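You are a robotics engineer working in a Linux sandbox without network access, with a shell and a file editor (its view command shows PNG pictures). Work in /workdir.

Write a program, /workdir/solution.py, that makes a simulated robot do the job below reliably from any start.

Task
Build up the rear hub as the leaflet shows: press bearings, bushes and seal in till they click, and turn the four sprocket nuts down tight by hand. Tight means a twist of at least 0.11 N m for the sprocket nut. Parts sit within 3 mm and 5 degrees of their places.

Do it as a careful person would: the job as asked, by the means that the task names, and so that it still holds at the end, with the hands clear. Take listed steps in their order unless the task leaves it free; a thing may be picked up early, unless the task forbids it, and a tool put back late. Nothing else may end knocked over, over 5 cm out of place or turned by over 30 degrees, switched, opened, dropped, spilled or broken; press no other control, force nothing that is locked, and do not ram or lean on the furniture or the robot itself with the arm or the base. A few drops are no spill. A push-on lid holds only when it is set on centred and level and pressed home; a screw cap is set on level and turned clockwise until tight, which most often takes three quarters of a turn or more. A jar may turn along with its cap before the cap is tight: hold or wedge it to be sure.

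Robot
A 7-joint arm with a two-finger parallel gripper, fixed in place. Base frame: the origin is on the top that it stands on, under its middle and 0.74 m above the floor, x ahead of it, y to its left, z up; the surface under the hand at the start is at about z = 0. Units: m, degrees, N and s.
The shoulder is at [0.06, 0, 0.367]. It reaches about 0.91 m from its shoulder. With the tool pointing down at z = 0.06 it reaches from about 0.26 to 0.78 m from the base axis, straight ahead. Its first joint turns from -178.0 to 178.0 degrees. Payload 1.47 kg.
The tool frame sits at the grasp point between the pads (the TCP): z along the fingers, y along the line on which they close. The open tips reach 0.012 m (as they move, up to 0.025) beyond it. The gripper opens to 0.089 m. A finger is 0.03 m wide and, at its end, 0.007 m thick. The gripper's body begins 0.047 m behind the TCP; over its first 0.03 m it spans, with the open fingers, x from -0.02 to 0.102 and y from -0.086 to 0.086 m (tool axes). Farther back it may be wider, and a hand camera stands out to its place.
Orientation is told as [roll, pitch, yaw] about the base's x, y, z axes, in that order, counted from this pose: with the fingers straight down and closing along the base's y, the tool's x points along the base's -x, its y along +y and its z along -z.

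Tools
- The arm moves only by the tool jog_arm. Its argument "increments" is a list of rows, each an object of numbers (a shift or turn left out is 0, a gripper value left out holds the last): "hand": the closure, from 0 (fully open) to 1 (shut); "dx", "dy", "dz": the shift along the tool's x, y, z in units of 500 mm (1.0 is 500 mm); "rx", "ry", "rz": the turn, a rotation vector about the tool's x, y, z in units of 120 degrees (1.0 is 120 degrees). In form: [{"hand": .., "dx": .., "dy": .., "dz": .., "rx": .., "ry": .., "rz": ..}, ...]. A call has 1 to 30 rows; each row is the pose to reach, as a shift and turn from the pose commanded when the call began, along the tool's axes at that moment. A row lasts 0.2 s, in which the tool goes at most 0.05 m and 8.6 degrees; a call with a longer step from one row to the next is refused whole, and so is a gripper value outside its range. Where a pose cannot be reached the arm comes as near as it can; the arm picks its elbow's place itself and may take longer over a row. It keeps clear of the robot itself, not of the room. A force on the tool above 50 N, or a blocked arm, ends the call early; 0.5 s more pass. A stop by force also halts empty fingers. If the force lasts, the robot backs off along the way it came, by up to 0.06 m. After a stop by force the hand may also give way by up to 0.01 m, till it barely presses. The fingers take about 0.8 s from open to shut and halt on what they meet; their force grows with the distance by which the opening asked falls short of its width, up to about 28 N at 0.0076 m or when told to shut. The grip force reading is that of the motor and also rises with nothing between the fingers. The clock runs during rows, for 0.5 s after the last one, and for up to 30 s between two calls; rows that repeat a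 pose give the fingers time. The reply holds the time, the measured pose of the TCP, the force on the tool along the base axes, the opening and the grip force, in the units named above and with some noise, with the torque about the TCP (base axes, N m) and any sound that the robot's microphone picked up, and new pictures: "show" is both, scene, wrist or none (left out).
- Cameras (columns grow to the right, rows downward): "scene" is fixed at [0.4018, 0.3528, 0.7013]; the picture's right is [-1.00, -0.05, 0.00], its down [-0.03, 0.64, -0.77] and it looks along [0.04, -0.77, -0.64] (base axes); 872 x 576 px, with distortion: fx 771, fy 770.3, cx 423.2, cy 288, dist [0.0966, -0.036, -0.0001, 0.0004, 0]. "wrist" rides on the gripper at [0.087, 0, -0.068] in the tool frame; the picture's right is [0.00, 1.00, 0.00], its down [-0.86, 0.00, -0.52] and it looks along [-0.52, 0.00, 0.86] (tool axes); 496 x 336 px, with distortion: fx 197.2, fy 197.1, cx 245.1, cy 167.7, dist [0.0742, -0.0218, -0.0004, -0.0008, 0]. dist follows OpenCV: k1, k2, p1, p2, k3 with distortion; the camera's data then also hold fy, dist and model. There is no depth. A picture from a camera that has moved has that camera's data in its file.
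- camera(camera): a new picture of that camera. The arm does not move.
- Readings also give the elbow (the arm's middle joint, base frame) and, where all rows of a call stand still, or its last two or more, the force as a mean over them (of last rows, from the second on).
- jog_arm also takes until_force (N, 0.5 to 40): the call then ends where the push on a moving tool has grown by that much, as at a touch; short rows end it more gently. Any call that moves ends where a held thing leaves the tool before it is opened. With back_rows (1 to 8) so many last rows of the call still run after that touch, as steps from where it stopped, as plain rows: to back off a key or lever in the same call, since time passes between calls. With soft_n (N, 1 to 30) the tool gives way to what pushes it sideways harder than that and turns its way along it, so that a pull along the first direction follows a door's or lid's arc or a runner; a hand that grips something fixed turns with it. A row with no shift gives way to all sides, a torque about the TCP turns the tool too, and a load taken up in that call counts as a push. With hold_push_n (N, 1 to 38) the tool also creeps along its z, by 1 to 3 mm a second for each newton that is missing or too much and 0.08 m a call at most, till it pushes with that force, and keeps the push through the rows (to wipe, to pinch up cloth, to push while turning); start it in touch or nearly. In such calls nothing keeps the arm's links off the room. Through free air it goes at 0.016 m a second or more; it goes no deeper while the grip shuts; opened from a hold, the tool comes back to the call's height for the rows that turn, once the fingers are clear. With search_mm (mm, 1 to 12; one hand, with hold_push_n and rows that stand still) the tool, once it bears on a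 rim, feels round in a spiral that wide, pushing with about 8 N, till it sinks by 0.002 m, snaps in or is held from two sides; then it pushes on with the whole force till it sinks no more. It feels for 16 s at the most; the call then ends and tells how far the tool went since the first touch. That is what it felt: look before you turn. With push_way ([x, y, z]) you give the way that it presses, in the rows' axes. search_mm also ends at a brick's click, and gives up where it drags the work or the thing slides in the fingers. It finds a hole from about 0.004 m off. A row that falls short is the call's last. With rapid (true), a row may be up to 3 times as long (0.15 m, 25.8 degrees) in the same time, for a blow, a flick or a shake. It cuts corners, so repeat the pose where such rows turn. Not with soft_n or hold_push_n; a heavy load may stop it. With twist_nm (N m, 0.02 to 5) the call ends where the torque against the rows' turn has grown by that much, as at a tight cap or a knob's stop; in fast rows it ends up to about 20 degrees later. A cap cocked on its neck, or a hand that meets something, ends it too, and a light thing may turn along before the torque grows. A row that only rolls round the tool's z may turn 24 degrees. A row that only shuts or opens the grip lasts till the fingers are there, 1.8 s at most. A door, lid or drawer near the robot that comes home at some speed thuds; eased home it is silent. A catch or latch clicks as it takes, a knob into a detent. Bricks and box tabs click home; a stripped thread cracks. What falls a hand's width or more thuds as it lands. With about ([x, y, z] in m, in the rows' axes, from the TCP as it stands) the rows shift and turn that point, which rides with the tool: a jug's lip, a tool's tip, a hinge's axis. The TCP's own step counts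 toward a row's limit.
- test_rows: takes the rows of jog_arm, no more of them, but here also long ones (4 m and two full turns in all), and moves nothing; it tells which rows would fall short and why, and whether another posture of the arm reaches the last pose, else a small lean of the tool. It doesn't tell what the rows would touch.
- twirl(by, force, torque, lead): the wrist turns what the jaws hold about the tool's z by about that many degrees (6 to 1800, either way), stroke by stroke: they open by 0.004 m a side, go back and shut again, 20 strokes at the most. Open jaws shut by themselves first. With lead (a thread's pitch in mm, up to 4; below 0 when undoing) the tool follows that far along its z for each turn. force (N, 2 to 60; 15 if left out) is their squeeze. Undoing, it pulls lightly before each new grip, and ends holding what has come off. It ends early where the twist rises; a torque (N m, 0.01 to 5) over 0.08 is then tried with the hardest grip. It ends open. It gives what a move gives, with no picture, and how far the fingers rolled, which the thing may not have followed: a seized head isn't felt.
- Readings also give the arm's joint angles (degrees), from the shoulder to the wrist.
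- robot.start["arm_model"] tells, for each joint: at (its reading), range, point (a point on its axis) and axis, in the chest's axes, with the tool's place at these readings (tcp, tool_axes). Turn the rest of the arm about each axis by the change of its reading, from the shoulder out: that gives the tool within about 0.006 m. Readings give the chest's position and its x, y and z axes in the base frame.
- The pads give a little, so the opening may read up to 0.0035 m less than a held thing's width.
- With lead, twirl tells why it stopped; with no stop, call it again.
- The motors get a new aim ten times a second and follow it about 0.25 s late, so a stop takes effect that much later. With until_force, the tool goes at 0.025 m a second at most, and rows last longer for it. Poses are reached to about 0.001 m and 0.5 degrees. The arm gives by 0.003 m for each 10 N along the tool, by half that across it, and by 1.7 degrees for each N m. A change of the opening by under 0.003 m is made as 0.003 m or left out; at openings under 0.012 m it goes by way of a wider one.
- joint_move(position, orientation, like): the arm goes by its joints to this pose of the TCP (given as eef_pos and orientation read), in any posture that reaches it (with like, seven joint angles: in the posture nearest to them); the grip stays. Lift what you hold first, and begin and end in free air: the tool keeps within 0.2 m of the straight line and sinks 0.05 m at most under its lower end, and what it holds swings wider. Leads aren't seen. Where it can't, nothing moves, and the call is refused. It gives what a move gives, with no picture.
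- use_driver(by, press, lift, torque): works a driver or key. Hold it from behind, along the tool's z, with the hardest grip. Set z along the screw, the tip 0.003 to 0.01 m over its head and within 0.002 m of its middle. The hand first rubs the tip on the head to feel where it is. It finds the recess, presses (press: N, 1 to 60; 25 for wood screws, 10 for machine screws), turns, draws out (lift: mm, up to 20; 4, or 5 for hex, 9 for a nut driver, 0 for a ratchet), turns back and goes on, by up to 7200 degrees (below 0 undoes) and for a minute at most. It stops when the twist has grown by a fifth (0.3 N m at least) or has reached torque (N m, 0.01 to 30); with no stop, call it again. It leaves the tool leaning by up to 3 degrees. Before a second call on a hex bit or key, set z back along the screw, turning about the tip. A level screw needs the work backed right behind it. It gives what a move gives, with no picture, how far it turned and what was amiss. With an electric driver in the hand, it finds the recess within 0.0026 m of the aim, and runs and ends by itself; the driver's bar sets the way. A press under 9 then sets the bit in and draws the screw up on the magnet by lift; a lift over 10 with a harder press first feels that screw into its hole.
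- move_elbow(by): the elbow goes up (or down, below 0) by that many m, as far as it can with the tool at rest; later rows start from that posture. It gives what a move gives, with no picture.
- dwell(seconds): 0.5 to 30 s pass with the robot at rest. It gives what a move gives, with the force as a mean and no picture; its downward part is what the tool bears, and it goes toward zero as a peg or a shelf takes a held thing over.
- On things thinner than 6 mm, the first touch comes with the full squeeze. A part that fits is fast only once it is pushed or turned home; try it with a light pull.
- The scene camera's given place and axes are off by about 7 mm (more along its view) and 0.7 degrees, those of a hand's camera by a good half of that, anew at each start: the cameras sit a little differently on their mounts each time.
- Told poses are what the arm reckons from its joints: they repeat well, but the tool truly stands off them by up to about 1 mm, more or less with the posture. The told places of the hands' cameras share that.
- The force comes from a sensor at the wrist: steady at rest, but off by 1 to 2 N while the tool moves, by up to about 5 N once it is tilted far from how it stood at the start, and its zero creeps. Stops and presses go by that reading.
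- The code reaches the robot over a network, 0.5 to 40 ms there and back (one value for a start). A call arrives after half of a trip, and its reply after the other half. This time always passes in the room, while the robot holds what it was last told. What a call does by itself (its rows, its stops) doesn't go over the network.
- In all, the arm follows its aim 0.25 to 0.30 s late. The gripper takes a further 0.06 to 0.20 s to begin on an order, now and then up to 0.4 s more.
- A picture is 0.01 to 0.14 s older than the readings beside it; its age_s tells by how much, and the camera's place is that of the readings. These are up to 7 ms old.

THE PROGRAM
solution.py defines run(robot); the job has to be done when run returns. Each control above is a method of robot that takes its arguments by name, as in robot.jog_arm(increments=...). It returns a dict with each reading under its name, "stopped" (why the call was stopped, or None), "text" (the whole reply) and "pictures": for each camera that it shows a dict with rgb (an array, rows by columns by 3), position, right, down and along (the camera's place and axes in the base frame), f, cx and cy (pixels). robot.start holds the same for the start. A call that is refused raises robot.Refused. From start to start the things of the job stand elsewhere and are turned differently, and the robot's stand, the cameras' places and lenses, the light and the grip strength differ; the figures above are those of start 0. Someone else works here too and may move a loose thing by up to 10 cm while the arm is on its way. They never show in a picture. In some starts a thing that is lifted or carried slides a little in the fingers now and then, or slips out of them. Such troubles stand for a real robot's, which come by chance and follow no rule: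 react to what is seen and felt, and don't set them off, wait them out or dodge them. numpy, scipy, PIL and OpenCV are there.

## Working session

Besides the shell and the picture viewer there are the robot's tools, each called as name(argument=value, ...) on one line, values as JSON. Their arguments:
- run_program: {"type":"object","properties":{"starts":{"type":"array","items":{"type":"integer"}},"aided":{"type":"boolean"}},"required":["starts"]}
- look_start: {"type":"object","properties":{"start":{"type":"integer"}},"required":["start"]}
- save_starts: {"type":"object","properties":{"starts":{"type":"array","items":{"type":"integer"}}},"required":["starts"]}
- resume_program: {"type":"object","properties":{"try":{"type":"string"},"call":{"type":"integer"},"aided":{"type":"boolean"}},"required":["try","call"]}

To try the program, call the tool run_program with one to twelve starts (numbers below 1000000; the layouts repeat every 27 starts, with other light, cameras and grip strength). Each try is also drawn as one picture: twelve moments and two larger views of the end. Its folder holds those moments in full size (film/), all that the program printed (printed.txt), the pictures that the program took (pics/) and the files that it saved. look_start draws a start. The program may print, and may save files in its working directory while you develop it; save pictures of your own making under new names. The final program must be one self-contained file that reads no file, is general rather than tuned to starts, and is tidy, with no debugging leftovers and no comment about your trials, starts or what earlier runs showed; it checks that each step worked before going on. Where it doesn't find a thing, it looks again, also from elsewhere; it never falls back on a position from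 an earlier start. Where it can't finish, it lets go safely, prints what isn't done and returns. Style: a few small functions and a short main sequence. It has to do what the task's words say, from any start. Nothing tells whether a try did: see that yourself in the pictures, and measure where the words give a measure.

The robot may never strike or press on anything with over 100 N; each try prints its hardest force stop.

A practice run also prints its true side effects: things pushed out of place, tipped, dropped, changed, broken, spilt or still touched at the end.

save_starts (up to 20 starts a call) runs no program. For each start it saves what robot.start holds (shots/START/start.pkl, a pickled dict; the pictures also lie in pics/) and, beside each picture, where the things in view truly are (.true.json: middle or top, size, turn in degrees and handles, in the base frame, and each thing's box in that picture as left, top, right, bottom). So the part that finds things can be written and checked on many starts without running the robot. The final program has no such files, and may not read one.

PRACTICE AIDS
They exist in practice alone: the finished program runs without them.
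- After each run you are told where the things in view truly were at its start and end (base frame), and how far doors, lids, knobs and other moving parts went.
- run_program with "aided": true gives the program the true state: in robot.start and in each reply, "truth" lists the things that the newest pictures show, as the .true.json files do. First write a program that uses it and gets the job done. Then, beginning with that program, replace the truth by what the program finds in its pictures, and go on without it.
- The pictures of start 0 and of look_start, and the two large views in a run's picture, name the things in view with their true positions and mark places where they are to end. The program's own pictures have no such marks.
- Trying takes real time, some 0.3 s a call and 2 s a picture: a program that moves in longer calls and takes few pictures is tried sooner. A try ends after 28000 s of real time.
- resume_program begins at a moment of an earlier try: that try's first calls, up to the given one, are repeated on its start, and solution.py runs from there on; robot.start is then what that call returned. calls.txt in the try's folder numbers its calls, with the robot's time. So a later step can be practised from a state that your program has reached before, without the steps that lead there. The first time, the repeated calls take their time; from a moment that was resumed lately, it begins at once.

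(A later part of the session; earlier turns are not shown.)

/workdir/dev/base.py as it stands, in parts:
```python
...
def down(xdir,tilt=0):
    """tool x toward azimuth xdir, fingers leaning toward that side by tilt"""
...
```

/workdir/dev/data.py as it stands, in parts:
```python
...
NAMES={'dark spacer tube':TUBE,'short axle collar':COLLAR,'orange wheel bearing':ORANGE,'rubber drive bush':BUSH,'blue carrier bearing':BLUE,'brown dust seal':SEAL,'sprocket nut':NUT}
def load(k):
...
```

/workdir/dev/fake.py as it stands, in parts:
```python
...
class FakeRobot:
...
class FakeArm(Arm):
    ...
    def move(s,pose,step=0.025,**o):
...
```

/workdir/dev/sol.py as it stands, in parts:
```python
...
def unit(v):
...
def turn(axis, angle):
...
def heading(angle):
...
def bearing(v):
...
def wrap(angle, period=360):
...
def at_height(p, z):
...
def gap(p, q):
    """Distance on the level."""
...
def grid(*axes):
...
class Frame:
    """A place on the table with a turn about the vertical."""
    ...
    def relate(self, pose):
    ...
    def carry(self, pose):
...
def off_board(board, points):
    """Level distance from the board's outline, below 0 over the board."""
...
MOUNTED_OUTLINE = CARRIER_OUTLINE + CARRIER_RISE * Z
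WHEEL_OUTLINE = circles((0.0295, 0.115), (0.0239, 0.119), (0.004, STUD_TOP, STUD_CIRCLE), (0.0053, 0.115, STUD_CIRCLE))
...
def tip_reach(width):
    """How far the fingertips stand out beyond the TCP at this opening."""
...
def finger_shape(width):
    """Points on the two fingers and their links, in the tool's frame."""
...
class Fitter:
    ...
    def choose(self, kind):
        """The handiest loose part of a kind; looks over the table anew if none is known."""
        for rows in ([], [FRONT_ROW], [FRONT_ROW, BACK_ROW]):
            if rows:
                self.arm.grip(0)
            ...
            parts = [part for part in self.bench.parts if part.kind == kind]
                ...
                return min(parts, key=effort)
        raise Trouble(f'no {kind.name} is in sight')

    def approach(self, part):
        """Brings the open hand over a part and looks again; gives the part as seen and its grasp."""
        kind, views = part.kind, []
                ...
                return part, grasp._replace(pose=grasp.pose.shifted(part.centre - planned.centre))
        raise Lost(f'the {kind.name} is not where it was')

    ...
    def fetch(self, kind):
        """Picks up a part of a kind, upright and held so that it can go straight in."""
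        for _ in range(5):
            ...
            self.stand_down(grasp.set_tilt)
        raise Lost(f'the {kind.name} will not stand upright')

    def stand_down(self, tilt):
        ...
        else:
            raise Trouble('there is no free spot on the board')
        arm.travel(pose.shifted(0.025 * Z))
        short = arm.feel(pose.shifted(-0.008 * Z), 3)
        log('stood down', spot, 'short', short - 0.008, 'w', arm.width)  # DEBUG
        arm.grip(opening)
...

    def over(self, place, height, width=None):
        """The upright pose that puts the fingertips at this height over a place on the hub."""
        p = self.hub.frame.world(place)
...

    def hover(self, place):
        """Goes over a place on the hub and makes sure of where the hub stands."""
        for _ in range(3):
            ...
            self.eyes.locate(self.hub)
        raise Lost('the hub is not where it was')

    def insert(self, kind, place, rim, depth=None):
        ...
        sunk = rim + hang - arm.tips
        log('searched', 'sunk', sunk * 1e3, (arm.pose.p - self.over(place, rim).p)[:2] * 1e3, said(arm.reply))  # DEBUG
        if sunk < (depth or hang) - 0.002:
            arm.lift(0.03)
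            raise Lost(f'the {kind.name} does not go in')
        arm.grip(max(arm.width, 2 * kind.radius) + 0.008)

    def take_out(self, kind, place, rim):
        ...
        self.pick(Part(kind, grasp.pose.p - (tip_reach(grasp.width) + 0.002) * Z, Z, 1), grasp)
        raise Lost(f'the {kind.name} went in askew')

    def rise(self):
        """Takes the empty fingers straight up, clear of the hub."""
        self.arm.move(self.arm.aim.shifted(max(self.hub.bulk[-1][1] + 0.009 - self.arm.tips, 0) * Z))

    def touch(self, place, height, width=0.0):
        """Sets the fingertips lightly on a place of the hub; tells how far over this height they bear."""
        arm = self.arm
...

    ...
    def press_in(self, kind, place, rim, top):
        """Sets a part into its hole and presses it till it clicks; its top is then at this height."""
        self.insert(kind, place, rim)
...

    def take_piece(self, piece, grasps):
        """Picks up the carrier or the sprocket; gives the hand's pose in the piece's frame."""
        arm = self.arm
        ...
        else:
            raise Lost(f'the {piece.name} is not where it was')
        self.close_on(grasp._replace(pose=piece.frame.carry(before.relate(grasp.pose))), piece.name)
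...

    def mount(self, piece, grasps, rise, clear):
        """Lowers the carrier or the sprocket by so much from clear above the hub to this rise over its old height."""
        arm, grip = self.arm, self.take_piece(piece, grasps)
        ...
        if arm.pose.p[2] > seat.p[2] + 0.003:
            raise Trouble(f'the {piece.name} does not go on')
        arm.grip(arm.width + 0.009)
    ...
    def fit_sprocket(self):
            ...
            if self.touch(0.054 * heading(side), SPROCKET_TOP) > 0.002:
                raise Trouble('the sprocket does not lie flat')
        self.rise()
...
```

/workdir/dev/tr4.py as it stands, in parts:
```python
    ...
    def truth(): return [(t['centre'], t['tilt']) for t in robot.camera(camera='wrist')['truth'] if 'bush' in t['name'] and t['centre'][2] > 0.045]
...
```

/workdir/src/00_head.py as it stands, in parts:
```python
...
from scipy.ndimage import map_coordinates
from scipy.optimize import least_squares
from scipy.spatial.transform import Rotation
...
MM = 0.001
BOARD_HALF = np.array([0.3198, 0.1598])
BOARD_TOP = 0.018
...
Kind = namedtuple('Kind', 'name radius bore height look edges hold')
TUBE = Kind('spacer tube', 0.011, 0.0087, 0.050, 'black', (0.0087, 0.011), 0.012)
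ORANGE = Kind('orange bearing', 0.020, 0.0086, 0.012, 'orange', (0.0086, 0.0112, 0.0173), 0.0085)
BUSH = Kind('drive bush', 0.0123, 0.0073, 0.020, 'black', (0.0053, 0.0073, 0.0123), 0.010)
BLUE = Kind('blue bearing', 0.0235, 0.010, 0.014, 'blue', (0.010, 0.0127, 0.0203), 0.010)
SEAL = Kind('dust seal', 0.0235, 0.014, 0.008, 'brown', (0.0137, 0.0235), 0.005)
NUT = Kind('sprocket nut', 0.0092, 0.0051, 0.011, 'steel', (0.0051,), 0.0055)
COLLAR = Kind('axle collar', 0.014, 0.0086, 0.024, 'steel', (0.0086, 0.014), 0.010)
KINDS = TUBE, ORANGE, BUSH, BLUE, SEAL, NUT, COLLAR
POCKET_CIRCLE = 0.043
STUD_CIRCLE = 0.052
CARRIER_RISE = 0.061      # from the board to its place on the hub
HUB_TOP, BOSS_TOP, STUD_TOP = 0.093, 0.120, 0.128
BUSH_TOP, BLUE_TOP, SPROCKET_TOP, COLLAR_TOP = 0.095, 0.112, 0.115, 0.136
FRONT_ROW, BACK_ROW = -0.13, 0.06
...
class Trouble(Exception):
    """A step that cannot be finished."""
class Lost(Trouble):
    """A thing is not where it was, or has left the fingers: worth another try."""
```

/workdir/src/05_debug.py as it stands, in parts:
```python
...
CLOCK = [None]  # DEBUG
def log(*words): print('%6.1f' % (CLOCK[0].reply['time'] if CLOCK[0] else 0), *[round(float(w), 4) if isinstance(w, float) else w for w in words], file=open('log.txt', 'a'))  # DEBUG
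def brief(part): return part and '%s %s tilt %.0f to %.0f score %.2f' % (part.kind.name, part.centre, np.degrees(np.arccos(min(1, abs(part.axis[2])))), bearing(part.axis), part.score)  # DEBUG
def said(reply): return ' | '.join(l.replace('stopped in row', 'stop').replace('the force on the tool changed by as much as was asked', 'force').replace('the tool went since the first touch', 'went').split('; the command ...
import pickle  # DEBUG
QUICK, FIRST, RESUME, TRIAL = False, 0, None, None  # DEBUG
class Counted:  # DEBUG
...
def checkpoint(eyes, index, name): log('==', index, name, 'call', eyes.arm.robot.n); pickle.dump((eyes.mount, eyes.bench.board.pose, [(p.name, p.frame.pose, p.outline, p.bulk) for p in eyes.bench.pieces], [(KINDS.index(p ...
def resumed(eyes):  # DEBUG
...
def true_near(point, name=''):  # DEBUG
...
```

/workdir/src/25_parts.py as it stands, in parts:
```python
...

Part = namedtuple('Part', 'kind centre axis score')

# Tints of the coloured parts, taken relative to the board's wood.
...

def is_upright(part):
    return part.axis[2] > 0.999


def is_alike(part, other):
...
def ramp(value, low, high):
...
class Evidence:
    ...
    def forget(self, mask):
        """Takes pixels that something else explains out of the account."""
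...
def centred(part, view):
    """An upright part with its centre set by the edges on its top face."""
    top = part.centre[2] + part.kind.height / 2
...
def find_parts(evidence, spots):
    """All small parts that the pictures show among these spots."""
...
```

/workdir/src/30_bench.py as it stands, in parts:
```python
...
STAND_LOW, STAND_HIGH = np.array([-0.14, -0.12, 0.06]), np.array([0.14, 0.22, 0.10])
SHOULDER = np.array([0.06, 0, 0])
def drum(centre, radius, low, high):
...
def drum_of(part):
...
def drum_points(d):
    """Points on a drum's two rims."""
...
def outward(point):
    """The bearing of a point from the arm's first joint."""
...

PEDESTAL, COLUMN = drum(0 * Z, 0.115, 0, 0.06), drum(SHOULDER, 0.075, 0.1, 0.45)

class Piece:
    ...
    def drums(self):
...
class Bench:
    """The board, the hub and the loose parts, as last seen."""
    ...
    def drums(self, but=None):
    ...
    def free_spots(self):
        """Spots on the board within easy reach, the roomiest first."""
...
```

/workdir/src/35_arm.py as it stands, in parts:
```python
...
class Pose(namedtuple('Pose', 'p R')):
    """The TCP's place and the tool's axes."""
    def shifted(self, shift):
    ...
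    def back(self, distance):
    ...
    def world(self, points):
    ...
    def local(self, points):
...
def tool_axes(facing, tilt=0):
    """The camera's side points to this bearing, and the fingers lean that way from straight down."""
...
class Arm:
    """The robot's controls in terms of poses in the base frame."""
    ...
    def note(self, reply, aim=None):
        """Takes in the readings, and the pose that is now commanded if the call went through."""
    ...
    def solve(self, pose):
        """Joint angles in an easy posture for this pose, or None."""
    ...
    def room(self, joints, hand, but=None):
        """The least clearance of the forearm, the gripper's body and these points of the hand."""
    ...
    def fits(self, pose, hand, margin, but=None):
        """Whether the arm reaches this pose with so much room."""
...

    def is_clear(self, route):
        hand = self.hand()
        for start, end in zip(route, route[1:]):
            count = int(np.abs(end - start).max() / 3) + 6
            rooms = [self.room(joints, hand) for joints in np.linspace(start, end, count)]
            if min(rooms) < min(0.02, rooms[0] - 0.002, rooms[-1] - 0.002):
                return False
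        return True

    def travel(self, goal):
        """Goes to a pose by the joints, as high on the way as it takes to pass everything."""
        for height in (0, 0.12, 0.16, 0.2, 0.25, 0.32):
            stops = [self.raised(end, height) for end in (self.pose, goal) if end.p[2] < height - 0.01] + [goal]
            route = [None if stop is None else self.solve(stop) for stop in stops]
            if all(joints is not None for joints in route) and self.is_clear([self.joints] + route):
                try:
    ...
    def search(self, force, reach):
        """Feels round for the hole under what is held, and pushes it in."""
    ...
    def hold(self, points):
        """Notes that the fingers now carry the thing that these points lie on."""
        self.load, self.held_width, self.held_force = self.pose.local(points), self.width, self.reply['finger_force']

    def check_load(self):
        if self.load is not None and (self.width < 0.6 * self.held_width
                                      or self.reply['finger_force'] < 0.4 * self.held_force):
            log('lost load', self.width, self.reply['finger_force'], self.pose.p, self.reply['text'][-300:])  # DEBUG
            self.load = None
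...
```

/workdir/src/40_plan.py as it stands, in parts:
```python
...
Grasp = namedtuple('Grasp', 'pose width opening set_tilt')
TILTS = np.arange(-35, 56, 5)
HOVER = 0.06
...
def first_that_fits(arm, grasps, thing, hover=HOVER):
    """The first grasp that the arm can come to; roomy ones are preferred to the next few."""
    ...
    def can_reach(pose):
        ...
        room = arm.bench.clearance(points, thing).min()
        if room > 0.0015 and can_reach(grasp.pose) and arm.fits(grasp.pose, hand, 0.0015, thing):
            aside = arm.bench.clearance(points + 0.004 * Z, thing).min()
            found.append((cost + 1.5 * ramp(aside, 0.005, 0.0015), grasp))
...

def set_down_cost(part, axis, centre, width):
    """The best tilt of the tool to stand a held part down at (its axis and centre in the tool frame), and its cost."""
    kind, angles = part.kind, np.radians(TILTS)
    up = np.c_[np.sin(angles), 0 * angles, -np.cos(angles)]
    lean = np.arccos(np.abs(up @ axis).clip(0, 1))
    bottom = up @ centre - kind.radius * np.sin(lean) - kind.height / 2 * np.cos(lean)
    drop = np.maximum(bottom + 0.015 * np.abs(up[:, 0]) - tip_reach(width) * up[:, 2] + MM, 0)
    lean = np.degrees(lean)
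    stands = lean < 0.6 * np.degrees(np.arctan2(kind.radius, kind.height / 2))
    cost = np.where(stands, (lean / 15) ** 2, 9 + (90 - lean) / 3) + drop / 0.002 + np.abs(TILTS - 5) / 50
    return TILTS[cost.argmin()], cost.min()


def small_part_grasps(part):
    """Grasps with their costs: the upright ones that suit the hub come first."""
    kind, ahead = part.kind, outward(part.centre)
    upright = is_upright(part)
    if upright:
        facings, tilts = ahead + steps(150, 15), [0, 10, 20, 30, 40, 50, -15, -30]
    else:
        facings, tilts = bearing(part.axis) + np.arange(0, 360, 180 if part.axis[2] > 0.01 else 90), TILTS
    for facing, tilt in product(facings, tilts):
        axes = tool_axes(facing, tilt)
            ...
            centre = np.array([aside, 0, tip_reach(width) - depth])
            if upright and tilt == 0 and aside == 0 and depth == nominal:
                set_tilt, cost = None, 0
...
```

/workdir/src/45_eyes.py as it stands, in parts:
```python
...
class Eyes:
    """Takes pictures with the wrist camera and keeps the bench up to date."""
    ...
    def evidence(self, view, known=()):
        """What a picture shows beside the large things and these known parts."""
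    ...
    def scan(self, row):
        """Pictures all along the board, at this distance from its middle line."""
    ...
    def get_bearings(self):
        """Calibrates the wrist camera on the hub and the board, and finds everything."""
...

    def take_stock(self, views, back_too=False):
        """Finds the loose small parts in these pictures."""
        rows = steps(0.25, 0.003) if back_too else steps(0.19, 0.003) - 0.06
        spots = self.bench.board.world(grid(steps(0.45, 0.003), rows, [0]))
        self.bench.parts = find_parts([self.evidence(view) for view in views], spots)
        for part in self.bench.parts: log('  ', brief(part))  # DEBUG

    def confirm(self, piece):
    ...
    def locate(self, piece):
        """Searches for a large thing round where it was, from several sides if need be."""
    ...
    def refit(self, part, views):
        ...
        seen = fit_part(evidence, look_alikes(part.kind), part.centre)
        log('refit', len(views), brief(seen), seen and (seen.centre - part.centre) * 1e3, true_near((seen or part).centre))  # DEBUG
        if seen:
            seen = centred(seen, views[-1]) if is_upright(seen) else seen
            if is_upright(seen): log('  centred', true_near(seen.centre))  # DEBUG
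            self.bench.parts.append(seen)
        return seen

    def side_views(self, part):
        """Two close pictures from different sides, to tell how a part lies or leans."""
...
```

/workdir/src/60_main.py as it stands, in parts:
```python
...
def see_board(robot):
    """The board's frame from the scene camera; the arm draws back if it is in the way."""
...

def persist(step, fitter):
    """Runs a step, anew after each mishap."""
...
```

```bash
cd /workdir; cp -r src dev/src_ctx3; python - <<'E'
import re
def sub(path, old, new):
    s=open(path).read(); assert s.count(old)==1,(path,old,s.count(old)); open(path,'w').write(s.replace(old,new))
P='src/25_parts.py'
sub(P,'''Part = namedtuple('Part', 'kind centre axis score')
''','''Part = namedtuple('Part', 'kind centre axis score')    # the axis points to the part's top
''')
sub(P,'''def is_upright(part):
    return part.axis[2] > 0.999

''','''def stands(part):
    return abs(part.axis[2]) > 0.999


def with_top(part, way):
    """The part, taking the end that points more this way as its top."""
    return part._replace(axis=part.axis * np.copysign(1, part.axis @ way))


def tumbled_top(board, part):
    """Where a part's top points, by how far it has tumbled on after falling off the board."""
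    spot = board.local(part.centre)
    beyond = spot - np.clip(spot, [*-BOARD_HALF, -1], [*BOARD_HALF, 1])
    lengths = beyond / (part.kind.radius + part.kind.height / 2)
    return Z * np.sign(1.3 + lengths[1]) + board.axes @ unit(beyond + 1e-9) * np.sign(1.8 - np.linalg.norm(lengths))

''')
sub(P,'"""An upright part with its centre','"""A standing part with its centre')
sub('src/30_bench.py','drum(SHOULDER, 0.075, 0.1, 0.45)','drum(SHOULDER, 0.075, 0.1, 0.38)')

P='src/35_arm.py'
sub(P,'''    def is_clear(self, route):
        hand = self.hand()
        for start, end in zip(route, route[1:]):
            count = int(np.abs(end - start).max() / 3) + 6
            rooms = [self.room(joints, hand) for joints in np.linspace(start, end, count)]
            if min(rooms) < min(0.02, rooms[0] - 0.002, rooms[-1] - 0.002):
                return False
        return True
''','''    def is_clear(self, route, margin):
        """Whether there is so much room all along a route, except just where it begins and ends."""
        hand = self.hand()
        path = np.concatenate([np.linspace(start, end, int(np.abs(end - start).max() / 3) + 6)
                               for start, end in zip(route, route[1:])])
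        rooms = np.array([self.room(joints, hand) for joints in path])
        leeway = [rooms[end] - 0.002 + 0.001 * np.abs(path - path[end]).max(1) for end in (0, -1)]
        return np.all(rooms >= np.minimum(margin, np.minimum(*leeway)))
''')
sub(P,'''        for height in (0, 0.12, 0.16, 0.2, 0.25, 0.32):
''','''        for margin, height in product((0.02, 0.005), (0, 0.12, 0.16, 0.2, 0.25, 0.32)):
''')
sub(P,'self.is_clear([self.joints] + route):','self.is_clear([self.joints] + route, margin):')
sub(P,'''        if self.load is not None and (self.width < 0.6 * self.held_width
                                      or self.reply['finger_force'] < 0.4 * self.held_force):
''','''        if self.load is not None and (self.width < 0.6 * self.held_width or 'left the tool' in str(self.reply['stopped'])
                                      or self.reply['finger_force'] < 0.4 * self.held_force):
''')

P='src/40_plan.py'
sub(P,'TILTS = np.arange(-35, 56, 5)','TILTS = np.arange(-35, 61, 5)')
sub(P,'''        if room > 0.0015 and can_reach(grasp.pose) and arm.fits(grasp.pose, hand, 0.0015, thing):
''','''        way_in = (grasp.pose.back(share * hover) for share in (0, 0.3, 0.6, 1))
        if room > 0.0015 and can_reach(grasp.pose) and all(arm.fits(pose, hand, 0.0015, thing) for pose in way_in):
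''')
sub(P,'''def set_down_cost(part, axis, centre, width):
    """The best tilt of the tool to stand a held part down at (its axis and centre in the tool frame), and its cost."""
    kind, angles = part.kind, np.radians(TILTS)
    up = np.c_[np.sin(angles), 0 * angles, -np.cos(angles)]
    lean = np.arccos(np.abs(up @ axis).clip(0, 1))
    bottom = up @ centre - kind.radius * np.sin(lean) - kind.height / 2 * np.cos(lean)
    drop = np.maximum(bottom + 0.015 * np.abs(up[:, 0]) - tip_reach(width) * up[:, 2] + MM, 0)
    lean = np.degrees(lean)
    stands = lean < 0.6 * np.degrees(np.arctan2(kind.radius, kind.height / 2))
    cost = np.where(stands, (lean / 15) ** 2, 9 + (90 - lean) / 3) + drop / 0.002 + np.abs(TILTS - 5) / 50
    return TILTS[cost.argmin()], cost.min()
''','''def tipping_angle(kind):
    return np.degrees(np.arctan2(kind.radius, kind.height / 2))


def set_down_cost(held, width):
    """The best tilt of the tool to set a held part down at, upright or else lying, and its cost."""
    kind, angles = held.kind, np.radians(TILTS)
    up = np.c_[np.sin(angles), 0 * angles, -np.cos(angles)]
    lean = np.arccos((up @ held.axis).clip(-1, 1))
    bottom = up @ held.centre - kind.radius * np.sin(lean) - kind.height / 2 * np.abs(np.cos(lean))
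    drop = np.maximum(bottom + 0.015 * np.abs(up[:, 0]) - tip_reach(width) * up[:, 2] + MM, 0)
    lean = np.degrees(lean)
    cost = np.where(lean < 0.6 * tipping_angle(kind), (lean / 15) ** 2, 9 + np.abs(90 - lean) / 3)
    cost += drop / 0.002 + np.abs(TILTS - 5) / 50
    return TILTS[cost.argmin()], cost.min()
''')
sub(P,'''    upright = is_upright(part)
    if upright:
        facings, tilts = ahead + steps(150, 15), [0, 10, 20, 30, 40, 50, -15, -30]
    else:
        facings, tilts = bearing(part.axis) + np.arange(0, 360, 180 if part.axis[2] > 0.01 else 90), TILTS
''','''    if stands(part):
        facings, tilts = ahead + steps(150, 15), [0, 10, 20, 30, 40, 50, 60, -15, -30]
    else:
        facings, tilts = bearing(part.axis) + np.arange(0, 360, 180 if abs(part.axis[2]) > 0.01 else 90), TILTS
''')
sub(P,'''            if upright and tilt == 0 and aside == 0 and depth == nominal:''','''            if axis[2] < -0.999 and tilt == 0 and aside == 0 and depth == nominal:''')
sub(P,'set_down_cost(part, axis, centre, width)','set_down_cost(part._replace(centre=centre, axis=axis), width)')

P='src/45_eyes.py'
sub(P,'''    def take_stock(self, views, back_too=False):
        """Finds the loose small parts in these pictures."""
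        rows = steps(0.25, 0.003) if back_too else steps(0.19, 0.003) - 0.06
        spots = self.bench.board.world(grid(steps(0.45, 0.003), rows, [0]))
        self.bench.parts = find_parts([self.evidence(view) for view in views], spots)
        for part in self.bench.parts: log('  ', brief(part))  # DEBUG
''','''    def take_stock(self, views):
        """Finds the loose small parts in these pictures; those seen before are taken to be the same way up."""
        bench = self.bench
        spots = bench.board.world(grid(steps(0.48, 0.003), steps(0.24, 0.003) - 0.08, [0]))
        spots = spots[np.maximum(STAND_LOW - spots, spots - STAND_HIGH)[:, :2].max(1) > 0]
        found, known = find_parts([self.evidence(view) for view in views], spots), bench.parts
        tops = [tumbled_top(bench.board, part) for part in found]
        moves = np.array([[gap(new.centre, old.centre) + 9 * (new.kind != old.kind) for old in known] for new in found])
        for i, j in zip(*linear_sum_assignment(np.sqrt(moves.reshape(len(found), len(known))))):
            if moves[i, j] < 0.15:
                tops[i] = known[j].axis + found[i].centre - known[j].centre + 0.1 * Z
        bench.parts = [with_top(part, top) for part, top in zip(found, tops)]
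        for part in self.bench.parts: log('  ', brief(part))  # DEBUG

    def survey(self, *rows):
        self.arm.grip(0)
        self.take_stock([view for row in rows for view in self.scan(row)])
''')
sub(P,'''            seen = centred(seen, views[-1]) if is_upright(seen) else seen
            if is_upright(seen): log('  centred', true_near(seen.centre))  # DEBUG
            self.bench.parts.append(seen)
        return seen
''','''            seen = with_top(centred(seen, views[-1]) if stands(seen) else seen, part.axis + 0.1 * Z)
        log('refit', len(views), brief(seen), seen and ((seen.centre - part.centre) * 1e3).round(1), true_near((seen or part).centre))  # DEBUG
        self.bench.parts.append(seen or part)
        return seen
''')
sub(P,'''        log('refit', len(views), brief(seen), seen and (seen.centre - part.centre) * 1e3, true_near((seen or part).centre))  # DEBUG
''','')
sub('src/00_head.py','import least_squares','import least_squares, linear_sum_assignment')
sub('src/00_head.py','HUB_TOP, BOSS_TOP, STUD_TOP = 0.093, 0.120, 0.128','BORE_TOP, HUB_TOP, BOSS_TOP, STUD_TOP = 0.081, 0.093, 0.120, 0.128')
sub('src/05_debug.py','min(1, abs(part.axis[2]))','np.clip(part.axis[2], -1, 1)')
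E
cat > src/50_skills.py <<'E'
# ---------------------------------------------------------------- handling

SEAL_GRIP = 0.040    # the seal is only lightly squeezed, so that it stays round
SLOW = 0.0005        # a row so short that a touch tilts nothing in the fingers
NUT_TORQUE = 0.18


def effort(part):
    return abs(gap(part.centre, SHOULDER) - 0.48) + (part.axis[2] < 0.999) + 0.3 * ramp(part.score, 0.6, 0.2)


class Hand:
    """Picks things up and sets them down."""

    def __init__(self, arm, eyes):
        self.arm, self.eyes, self.bench = arm, eyes, arm.bench
        self.taken = None    # the thing in the fingers, as it stood
        self.taken_at = self.lifted_to = None

    def choose(self, kind):
        """The handiest loose part of a kind; looks over the table anew if none is known."""
        for rows in ([], [FRONT_ROW], [FRONT_ROW, BACK_ROW]):
            if rows:
                self.eyes.survey(*rows)
            parts = [part for part in self.bench.parts if part.kind == kind]
            if parts:
                return min(parts, key=effort)
        raise Trouble(f'no {kind.name} is in sight')

    def approach(self, part):
        """Brings the open hand over a part and looks again; gives the part as seen and its grasp."""
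        kind, views = part.kind, []
        if not stands(part):
            views = self.eyes.side_views(part)
            part = self.eyes.refit(part, views)
        for _ in range(3):
            if part is None or part.kind != kind:
                break
            grasp = first_that_fits(self.arm, small_part_grasps(part), part)
            log('grasp', grasp.pose.local(part.centre), 'facing', wrap(bearing(grasp.pose.R[:, 1]) + 90 - outward(part.centre)), 'tilt', np.degrees(np.arcsin(grasp.pose.R[2, 0])), grasp.opening, grasp.set_tilt)  # DEBUG
            self.arm.grip(grasp.opening)
            self.arm.travel(grasp.pose.back(HOVER))
            views.append(self.eyes.view())
            planned, part = part, self.eyes.refit(part, views[-1:])
            if part and len(views) > 1 and gap(part.centre, planned.centre) < 0.008:
                part = self.eyes.refit(part, views)
            if part and part.kind == kind and is_alike(part, planned):
                return part, grasp._replace(pose=grasp.pose.shifted(part.centre - planned.centre))
        raise Lost(f'the {kind.name} is not where it was')

    def close_on(self, grasp, squeeze=0.0):
        """Goes in from the hover and shuts the fingers; backs off unless they hold the right width."""
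        arm = self.arm
        short = arm.feel(grasp.pose, 5)
        if short < 0.003:
            arm.grip(squeeze)
        log('closed', 'short', short, 'w', arm.width, arm.reply['finger_force'], arm.reply['force'])  # DEBUG
        if short < 0.003 and -0.007 < arm.width - grasp.width < 0.003 and arm.reply['finger_force'] > 2:
            return True
        arm.grip(grasp.opening)
        arm.move(grasp.pose.back(HOVER))
        return False

    def lift(self, thing, points):
        self.taken, self.taken_at = thing, self.arm.pose
        self.bench.forget(thing)
        self.arm.hold(points)
        self.arm.lift(0.04)
        self.lifted_to = self.arm.pose

    def release(self, width):
        self.taken = None
        self.arm.grip(width)

    def fetch(self, kind):
        """Picks up a part of a kind, upright and held so that it can go straight in."""
        part = self.choose(kind)
        for _ in range(6):
            part, grasp = self.approach(part)
            if not self.close_on(grasp, SEAL_GRIP if kind is SEAL else 0):
                raise Lost(f'the fingers missed the {kind.name}')
            self.lift(part, drum_points(drum_of(part)))
            if grasp.set_tilt is None:
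                return
            part = self.stand_down(grasp.set_tilt)
        raise Lost(f'the {kind.name} will not stand upright')

    def stand_down(self, tilt):
        """Sets the held part down on a free spot of the board, with the tool at this tilt; gives the part."""
        arm, kind = self.arm, self.taken.kind
        opening = max(arm.width, 2 * kind.radius) + 0.01
        hand = np.concatenate([*finger_shape(arm.width), *finger_shape(opening)])
        for spot, swing in product(self.bench.free_spots()[:40], (0, 45, -45, 90, -90)):
            axes = tool_axes(outward(spot) + swing, tilt)
            lowest = (np.r_[arm.load, hand] @ axes[2]).min()
            pose = Pose(at_height(spot - axes @ arm.load.mean(0), BOARD_TOP - lowest), axes)
            if arm.fits(pose.shifted(0.01 * Z), hand, 0.009) and arm.solve(pose.back(0.04)) is not None:
                break
        else:
            raise Trouble('there is no free spot on the board')
        arm.travel(pose.shifted(0.025 * Z))
        short = arm.feel(pose.shifted(-0.008 * Z), 3)
        log('stood down', spot, 'swing', swing, 'short', short - 0.008, 'w', arm.width)  # DEBUG
        top = axes @ (self.taken.axis @ self.taken_at.R)
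        upright = abs(top[2]) > np.cos(np.radians(tipping_angle(kind)))
        part = Part(kind, spot + (kind.height / 2 if upright else kind.radius) * Z,
                    unit(top * (Z if upright else X + Y)), 1)
        self.bench.parts.append(part)
        self.release(opening)
        arm.move(arm.pose.back(0.04), step=0.012)
        return part

    def fetch_piece(self, piece, grasps):
        """Picks up the carrier or the sprocket; gives the hand's pose in the piece's frame."""
        arm = self.arm
        for _ in range(4):
            grasp, before = first_that_fits(arm, grasps(piece.frame), piece, 0.05), piece.frame
            arm.grip(grasp.opening)
            arm.travel(grasp.pose.back(0.05))
            if not self.eyes.confirm(piece):
                self.eyes.locate(piece)
            elif gap(piece.frame.origin, before.origin) < 0.003:
                if self.close_on(grasp._replace(pose=piece.frame.carry(before.relate(grasp.pose)))):
                    self.lift(piece, np.concatenate([drum_points(d) for d in piece.drums()]) + 0.006 * Z)
                    return piece.frame.relate(self.taken_at)
        raise Lost(f'the {piece.name} is not where it was')

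    def put_back(self):
        """Sets the held carrier or sprocket down where it was lifted from."""
        arm, piece = self.arm, self.taken
        arm.travel(self.lifted_to)
        arm.feel(self.lifted_to.shifted(-0.06 * Z), 8)
        self.bench.pieces.append(piece)
        self.release(arm.width + 0.012)
        arm.move(arm.pose.back(0.05))

    def let_go(self):
        """Sets down what is held, or notes what has dropped; tells whether the bench is as noted."""
        is_piece = isinstance(self.taken, Piece)
        if self.arm.load is not None:
            self.arm.lift(0.03)
            self.put_back() if is_piece else self.stand_down(0)
            return True
        if self.taken:
            (self.bench.pieces if is_piece else self.bench.parts).append(self.taken)
            self.release(self.arm.width)
        return is_piece

    def recover(self):
        if not self.let_go():
            self.eyes.survey(FRONT_ROW)


class Fitter:
    """Builds up the hub."""

    def __init__(self, hand):
        self.hand, self.arm, self.eyes, self.hub = hand, hand.arm, hand.eyes, hand.bench.hub
        self.sag = 0.0    # how much too high the arm reckons itself at the hub
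        self.faults = []

    @property
    def tips(self):
        return self.arm.tips - self.sag

    def over(self, place, height, width=None):
        """The upright pose that puts the fingertips at this height over a place on the hub."""
        p = at_height(self.hub.frame.world(place), height + self.sag + tip_reach(width or self.arm.width))
        return Pose(p, tool_axes(outward(self.hub.top)))

    def hover(self, place):
        """Goes over a place on the hub and makes sure of where the hub stands."""
        for _ in range(3):
            hang = 0 if self.arm.load is None else self.arm.load[:, 2].max() - tip_reach(self.arm.width)
            self.arm.travel(self.over(place, self.hub.bulk[-1][1] + max(hang + 0.015, 0.035)))
            if self.eyes.confirm(self.hub):
                return
            self.eyes.locate(self.hub)
        raise Lost('the hub is not where it was')

    def sink(self, height, force, step):
        """Feels straight down toward a height of the fingertips; tells how far over it they stop."""
        self.arm.feel(self.arm.aim.shifted((height - self.tips) * Z), force, step)
        return self.tips - height

    def insert(self, kind, place, rim, depth):
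        """Feels a part so deep into the hole at a place on the hub, and lets go."""
        arm, at_rim = self.arm, rim + kind.height - kind.hold
        self.hand.fetch(kind)
        self.hover(place)
        arm.feel(self.over(place, at_rim + 0.003), 4)
        self.sink(at_rim - 0.003, 2, SLOW)
        log('lowered', kind.name, 'sunk', (at_rim - self.tips) * 1e3, said(arm.reply))  # DEBUG
        if self.tips < at_rim - 0.001:
            self.sink(at_rim - depth - 0.002, 3, max(depth / 12, SLOW))
            log('  on, short', (self.tips - at_rim + depth) * 1e3, said(arm.reply))  # DEBUG
        if self.tips > at_rim - depth + 0.0013:
            arm.search(3, 0.004)
            log('  searched, short', (self.tips - at_rim + depth) * 1e3, (arm.pose.p - self.over(place, rim).p)[:2] * 1e3, said(arm.reply))  # DEBUG
        self.eyes.confirm(copy.copy(self.hub))  # DEBUG
        if abs(self.tips - at_rim + depth) > 0.0018:
            raise Lost(f'the {kind.name} does not go in')
        self.hand.release(max(arm.width, 2 * kind.radius) + 0.008)

    def take_out(self, kind, place, rim):
        """Lifts out a part that has jammed in its hole, if it still stands out of it."""
        width = 2 * kind.radius
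        self.rise()
        self.arm.grip(width + 0.014)
        if self.hand.close_on(Grasp(self.over(place, rim + 0.001, width), width, width + 0.014, 0)):
            part = Part(kind, at_height(self.arm.pose.p, rim + 0.002), Z, 1)
            self.hand.lift(part, drum_points(drum_of(part)))
            raise Lost(f'the {kind.name} went in askew')

    def rise(self):
        """Takes the empty fingers straight up, clear of the hub."""
        self.arm.move(self.arm.aim.shifted(max(self.hub.bulk[-1][1] + 0.009 - self.tips, 0) * Z))

    def touch(self, place, height, width=0.0):
        """Sets the fingertips lightly on a place of the hub; tells how far over this height they bear."""
        self.rise()
        self.arm.grip(width)
        self.arm.move(self.over(place, self.hub.bulk[-1][1] + 0.009))
        self.sink(height - 0.004, 3, 2 * SLOW)
        log('touch', 'off', (self.tips - height) * 1e3, said(self.arm.reply))  # DEBUG
        return self.tips - height

    def press(self, force):
        self.sink(self.tips - 0.02, force, 0.002)
        log('press', force, self.tips, said(self.arm.reply))  # DEBUG

    def press_in(self, kind, place, rim, top):
        """Sets a part into its hole and presses it till it clicks; its top is then at this height."""
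        clicks, width = self.arm.clicks, 0.02 if kind is SEAL else 0
        self.insert(kind, place, rim, kind.height - kind.hold)
        if self.touch(place, top, width) > 0.004:
            self.press(6)
        if self.tips > top + 0.004:
            self.take_out(kind, place, rim)
            self.touch(place, top, width)
        for force in (34, 38, 40):
            self.press(force)
            if self.arm.clicks > clicks:
                return self.rise()
        if self.tips > top + 0.002:
            raise Trouble(f'the {kind.name} does not go home')
        self.faults.append(f'a {kind.name} is in, but did not click')
        self.rise()

    def mount(self, piece, grasps, rise, clear):
        """Lowers the carrier or the sprocket by so much from clear above the hub to this rise over its old height."""
        arm = self.arm
        arm.grip(0.06)
        self.hover(0 * Z)
        grip = self.hand.fetch_piece(piece, grasps)
        x, y, yaw = self.hub.frame.pose
        poses = [Frame(x, y, yaw + quarter).carry(grip).shifted((rise + self.sag) * Z) for quarter in range(0, 360, 90)]
        poses = [pose for pose in poses if all(arm.solve(pose.shifted(z * Z)) is not None for z in (0, clear))]
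        seat = min(poses, key=lambda pose: np.abs(arm.solve(pose)[[2, 4, 6]]).sum())
        arm.travel(seat.shifted(clear * Z))
        self.eyes.view()  # DEBUG
        arm.feel(seat.shifted(-0.006 * Z), 10)
        log('mounted', piece.name, (arm.pose.p - seat.p) * 1e3, said(arm.reply))  # DEBUG
        for twist in (0, 1.5, -1.5):
            if arm.pose.p[2] > seat.p[2] + 0.003:
                arm.move(Pose(at_height(seat.p, arm.pose.p[2] + 0.002), turn(Z, twist) @ seat.R))
                arm.search(8, 0.004)
                log('searched', (arm.pose.p - seat.p) * 1e3, said(arm.reply))  # DEBUG
        if abs(arm.pose.p[2] - seat.p[2]) > 0.003:
            raise Lost(f'the {piece.name} does not go on')
        self.hand.release(arm.width + 0.009)

    def fit_tube(self):
        self.hover(0 * Z)
        self.sag += self.touch(0.026 * X, HUB_TOP)
        self.rise()
        self.insert(TUBE, 0 * Z, BORE_TOP, BORE_TOP + TUBE.height - TUBE.hold - HUB_TOP)
        self.rise()

    def fit_carrier(self):
        self.mount(self.hand.bench.carrier, carrier_grasps, CARRIER_RISE, 0.04)
        self.hub.outline, self.hub.bulk = MOUNTED_OUTLINE, self.hub.bulk + [(0.065, 0.11), (0.057, 0.129)]
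        self.rise()

    def fit_sprocket(self):
        self.mount(self.hand.bench.sprocket, sprocket_grasps, BOSS_TOP - 0.0325, 0.03)
        self.hub.outline, self.hub.bulk = WHEEL_OUTLINE, self.hub.bulk[:2] + [(0.077, 0.116), (0.062, 0.129)]
        for side in (0, 180):
            if self.touch(0.054 * heading(side), SPROCKET_TOP) > 0.002:
                raise Trouble('the sprocket does not lie flat')
        self.touch(0.02 * X, BOSS_TOP)  # DEBUG
        self.rise()

    def fit_nut(self, place):
        arm = self.arm
        self.insert(NUT, place, STUD_TOP, 0.0045)
        if QUICK: return self.rise()  # DEBUG
        for _ in range(6):
            lead = np.clip((self.tips - BOSS_TOP - 0.0012) / MM / 3, 0.01, 1.5)
            arm.note(arm.robot.twirl(by=1080, torque=NUT_TORQUE, lead=float(lead)))
            log('twirl', self.tips, arm.joints, arm.reply['moment'], said(arm.reply))  # DEBUG
            if arm.reply['stopped']:
                break
        self.touch(place, SPROCKET_TOP + NUT.height, 0.009)
        self.rise()

    def fit_collar(self):
        self.insert(COLLAR, 0 * Z, BOSS_TOP, BOSS_TOP - BLUE_TOP)
        self.hub.bulk = self.hub.bulk + [(0.015, 0.137)]
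        self.touch(0 * Z, COLLAR_TOP)
        self.press(10)
        self.rise()

    def steps(self):
        pockets, studs = ([radius * heading(45 + 90 * i) for i in range(4)] for radius in (POCKET_CIRCLE, STUD_CIRCLE))
        return [('spacer tube', self.fit_tube),
                ('orange bearing', partial(self.press_in, ORANGE, 0 * Z, HUB_TOP, HUB_TOP)),
                *[('drive bush', partial(self.press_in, BUSH, place, HUB_TOP, BUSH_TOP)) for place in pockets],
                ('carrier', self.fit_carrier),
                ('blue bearing', partial(self.press_in, BLUE, 0 * Z, BOSS_TOP, BLUE_TOP)),
                ('dust seal', partial(self.press_in, SEAL, 0 * Z, BOSS_TOP, BOSS_TOP)),
                ('sprocket', self.fit_sprocket),
                *[('sprocket nut', partial(self.fit_nut, place)) for place in studs],
                ('axle collar', self.fit_collar)]


E
python - <<'E'
s=open('/workdir/src/60_main.py').read()
s=s[:s.index('def persist')]+'''def persist(step, hand):
    """Runs a step, anew after each mishap."""
    for attempt in range(8):
        try:
            if attempt:
                hand.recover()
            return step()
        except Lost as mishap:
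            print('Again:', mishap)
            log('AGAIN', mishap)  # DEBUG
    raise Trouble('too many mishaps')


def run(robot):
    robot = Counted(robot)  # DEBUG
    arm = Arm(robot, Bench(see_board(robot)))
    CLOCK[0] = arm  # DEBUG
    eyes = Eyes(arm)
    hand = Hand(arm, eyes)
    if not resumed(eyes):  # DEBUG
        arm.grip(0)
        eyes.get_bearings()
    fitter = Fitter(hand)
    if RESUME: fitter.sag = SAG  # DEBUG
    if TRIAL: return TRIAL(fitter)  # DEBUG
    todo = fitter.steps()
    del todo[:FIRST]  # DEBUG
    try:
        while todo:
            checkpoint(eyes, 15 - len(todo), todo[0][0])  # DEBUG
            persist(todo[0][1], hand)
            del todo[0]
    except Trouble as trouble:
        print(f'Stopped: {trouble}. Not done:', ', '.join(name for name, _ in todo))
        with suppress(Trouble):
            hand.let_go()
    for fault in fitter.faults:
        print('Not done:', fault)
    arm.move(arm.pose.shifted(0.05 * Z))
'''
open('/workdir/src/60_main.py','w').write(s)
s=open('/workdir/src/05_debug.py').read()
s=s.replace('import pickle  #','import pickle, copy  #').replace('QUICK, FIRST, RESUME, TRIAL = False, 0, None, None','QUICK, FIRST, RESUME, TRIAL, SAG = False, 0, None, None, 0.0005')
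open('/workdir/src/05_debug.py','w').write(s)
E
grep -n is_upright src/*.py; dev/build.sh
cd dev; cat > t_dry.py <<'E'
from fake import *
import traceback
def dry(k):
    T,B=truth(k); b=Bench(B); arm=FakeArm(FakeRobot(k),b); msgs=[]
    g=lambda n:[t for t in T if n in t['name']][0]
    for p,n in ((b.hub,'rear hub'),(b.carrier,'sprocket carrier'),(b.sprocket,'gold')): p.frame=Frame(*g(n)['centre'][:2],g(n)['yaw'])
    for t in T:
        if t['name'] in NAMES:
            kind=NAMES[t['name']]; c=np.array(t['centre']); tl=t['tilt']
            out=B.local(c); out=B.axes@unit(out-np.clip(out,[*-BOARD_HALF,-1],[*BOARD_HALF,1])+1e-9)
            ax=Z if tl in (0,180) else heading(t['yaw']+90) if tl==90 else np.cos(np.radians(tl))*Z+np.sin(np.radians(tl))*out
            if tl in (0,180,90): c[2]=(BOARD_TOP if off_board(B,c)<0 else 0)+(kind.radius if tl==90 else kind.height/2)
            p=Part(kind,c,ax,1); p=with_top(p,tumbled_top(B,p)); b.parts.append(p)
            if tl in (0,180) and (p.axis[2]<0)!=(tl==180): msgs.append('WRONG TOP '+kind.name)
    class E(Eyes):
        def view(s): return None
        def confirm(s,p): return True
        def refit(s,p,v): return p
    eyes=E(arm); arm.reply=dict(arm.reply,finger_force=28,stopped=None)
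    class H(Hand):
        def close_on(s,grasp,squeeze=0):
            arm.move(grasp.pose); arm.width=grasp.width
            if grasp.set_tilt is not None: msgs.append('%.0f>%d'%(np.degrees(np.arcsin(grasp.pose.R[2,0])),grasp.set_tilt))
            return True
    class F(Fitter):
        def insert(s,kind,place,rim,depth):
            n=len(msgs); s.hand.fetch(kind); s.hover(place); arm.move(s.over(place,rim+kind.height-kind.hold-depth)); s.hand.release(arm.width+.008)
            if len(msgs)>n: msgs.insert(n,'|'+kind.name.split()[1])
        def touch(s,*a): s.rise(); return 0
        def press(s,f): arm.clicks+=1
        def sink(s,*a): pass
        def press_in(s,kind,place,rim,top): s.insert(kind,place,rim,kind.height-kind.hold); s.rise()
    def feel(pose,force,step=0): arm.move(pose.shifted(0.006*Z) if force==10 else pose.shifted(0.008*Z) if force==3 else pose); return 0
    arm.feel=feel; sol.QUICK=True
    f=F(H(arm,eyes)); t0=time.time()
    for name,step in f.steps():
        try: step()
        except Trouble as e: msgs.append('FAIL %s: %s [%s]'%(name,e,'>'.join(x.name for x in traceback.extract_tb(e.__traceback__)[2:]))); f.hand.release(0.03)
    return '%d (%.0fs) '%(k,time.time()-t0)+' '.join(msgs)
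if __name__=='__main__':
    from multiprocessing import Pool
    for line in Pool(2).imap(dry,[int(a) for a in sys.argv[1:]] or range(27)): print(line,flush=True)
E
OMP_NUM_THREADS=1 OPENBLAS_NUM_THREADS=1 timeout 570 python t_dry.py
```

```text
0 (31s) |bush 0>0 |bush -20>60 |seal -15>-35 |nut 20>15 |collar 0>0
1 (30s) |bush 40>35 |seal 20>55 |nut 0>0 |collar -30>55
2 (32s) |bush -35>0 |bush -25>60 |seal -15>-10 |nut 10>10 |nut 20>15
3 (29s) |bush -15>-15 |bush -20>60 |seal 0>0 |nut 10>10 |nut -5>60 |collar -30>55
4 (27s) |tube -35>55 |bush 20>20 |nut -15>-10 |collar -30>55
5 (28s) |bush 35>35 -20>60 |seal 30>60
6 (29s) |bush 25>45 |seal 25>45 |nut 0>0 |nut 0>0 |nut -15>-10 |collar -30>55
7 (25s) |bush 20>15 |seal 10>5 |nut 0>0
8 (36s) |bush 30>30 |bush -20>60 |bush -30>60 -15>60 |seal 10>5 |nut 0>0 |nut -15>-10
9 (29s) |bush 10>10 |seal 10>5 |nut 0>0 |nut 0>0
10 (35s) |bush 20>15 |bush -20>60 |nut -15>-10 |nut -15>-10 |nut 60>-30 -10>60
11 (35s) |bush 30>30 |seal 20>45 |nut 60>-30 -10>60 |nut -10>60 |collar -30>55
12 (44s) |bush 0>0 |bush -30>60 -20>60 |bush 60>-30 45>-35 |seal 30>30 |nut 0>0 |nut -10>60 |collar -35>45
13 (24s) |bush 10>10 |seal 10>30 |nut -10>60
14 (36s) |bush 0>0 |bush 10>10 |bush 30>30 |seal 20>15 |collar -30>55
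15 (36s) |bush 30>30 |seal 30>30 |nut -15>-10 |collar 0>0
16 (31s) |bush 25>25 -20>60 |seal 10>5 |nut -15>-10
17 (43s) |bush 30>30 |seal 20>15 |nut 60>-30 35>-30 FAIL sprocket nut: the fingers cannot get at the part [insert>fetch>approach>first_that_fits]
18 (32s) |bush 0>0 |bush 40>35 |seal 40>60 |collar -30>55
19 (25s) |bush 30>30 |seal 10>5 |nut -15>-10 |collar -30>55
20 (28s) |bush -30>60 -20>60 |seal 10>5 |nut -15>-10 |nut -10>60 |collar -30>55
21 (32s) |bush -15>-15 |seal -15>-10 |nut 0>0 |nut 20>15 |nut -10>60
22 (33s) |bush 0>0 |bush 10>10 |bush -20>60 |seal 30>30 |nut -15>-10
23 (41s) |bush 20>15 |seal 30>30 |nut -15>-10 |nut -15>60 -10>60 |collar -30>55
24 (47s) |bush 10>10 |bush 5>5 -20>60 |seal 30>30 |nut 0>0 |nut 60>-30 45>-20 |nut -15>60 35>-30
25 (34s) |bush 0>0 |bush 30>30 |seal 10>5 |nut -15>-10 |collar 0>0
26 (42s) |bush 10>10 |bush 30>30 |seal 20>15 |nut 0>0 |nut 0>0 |nut 60>-30 50>-20
```

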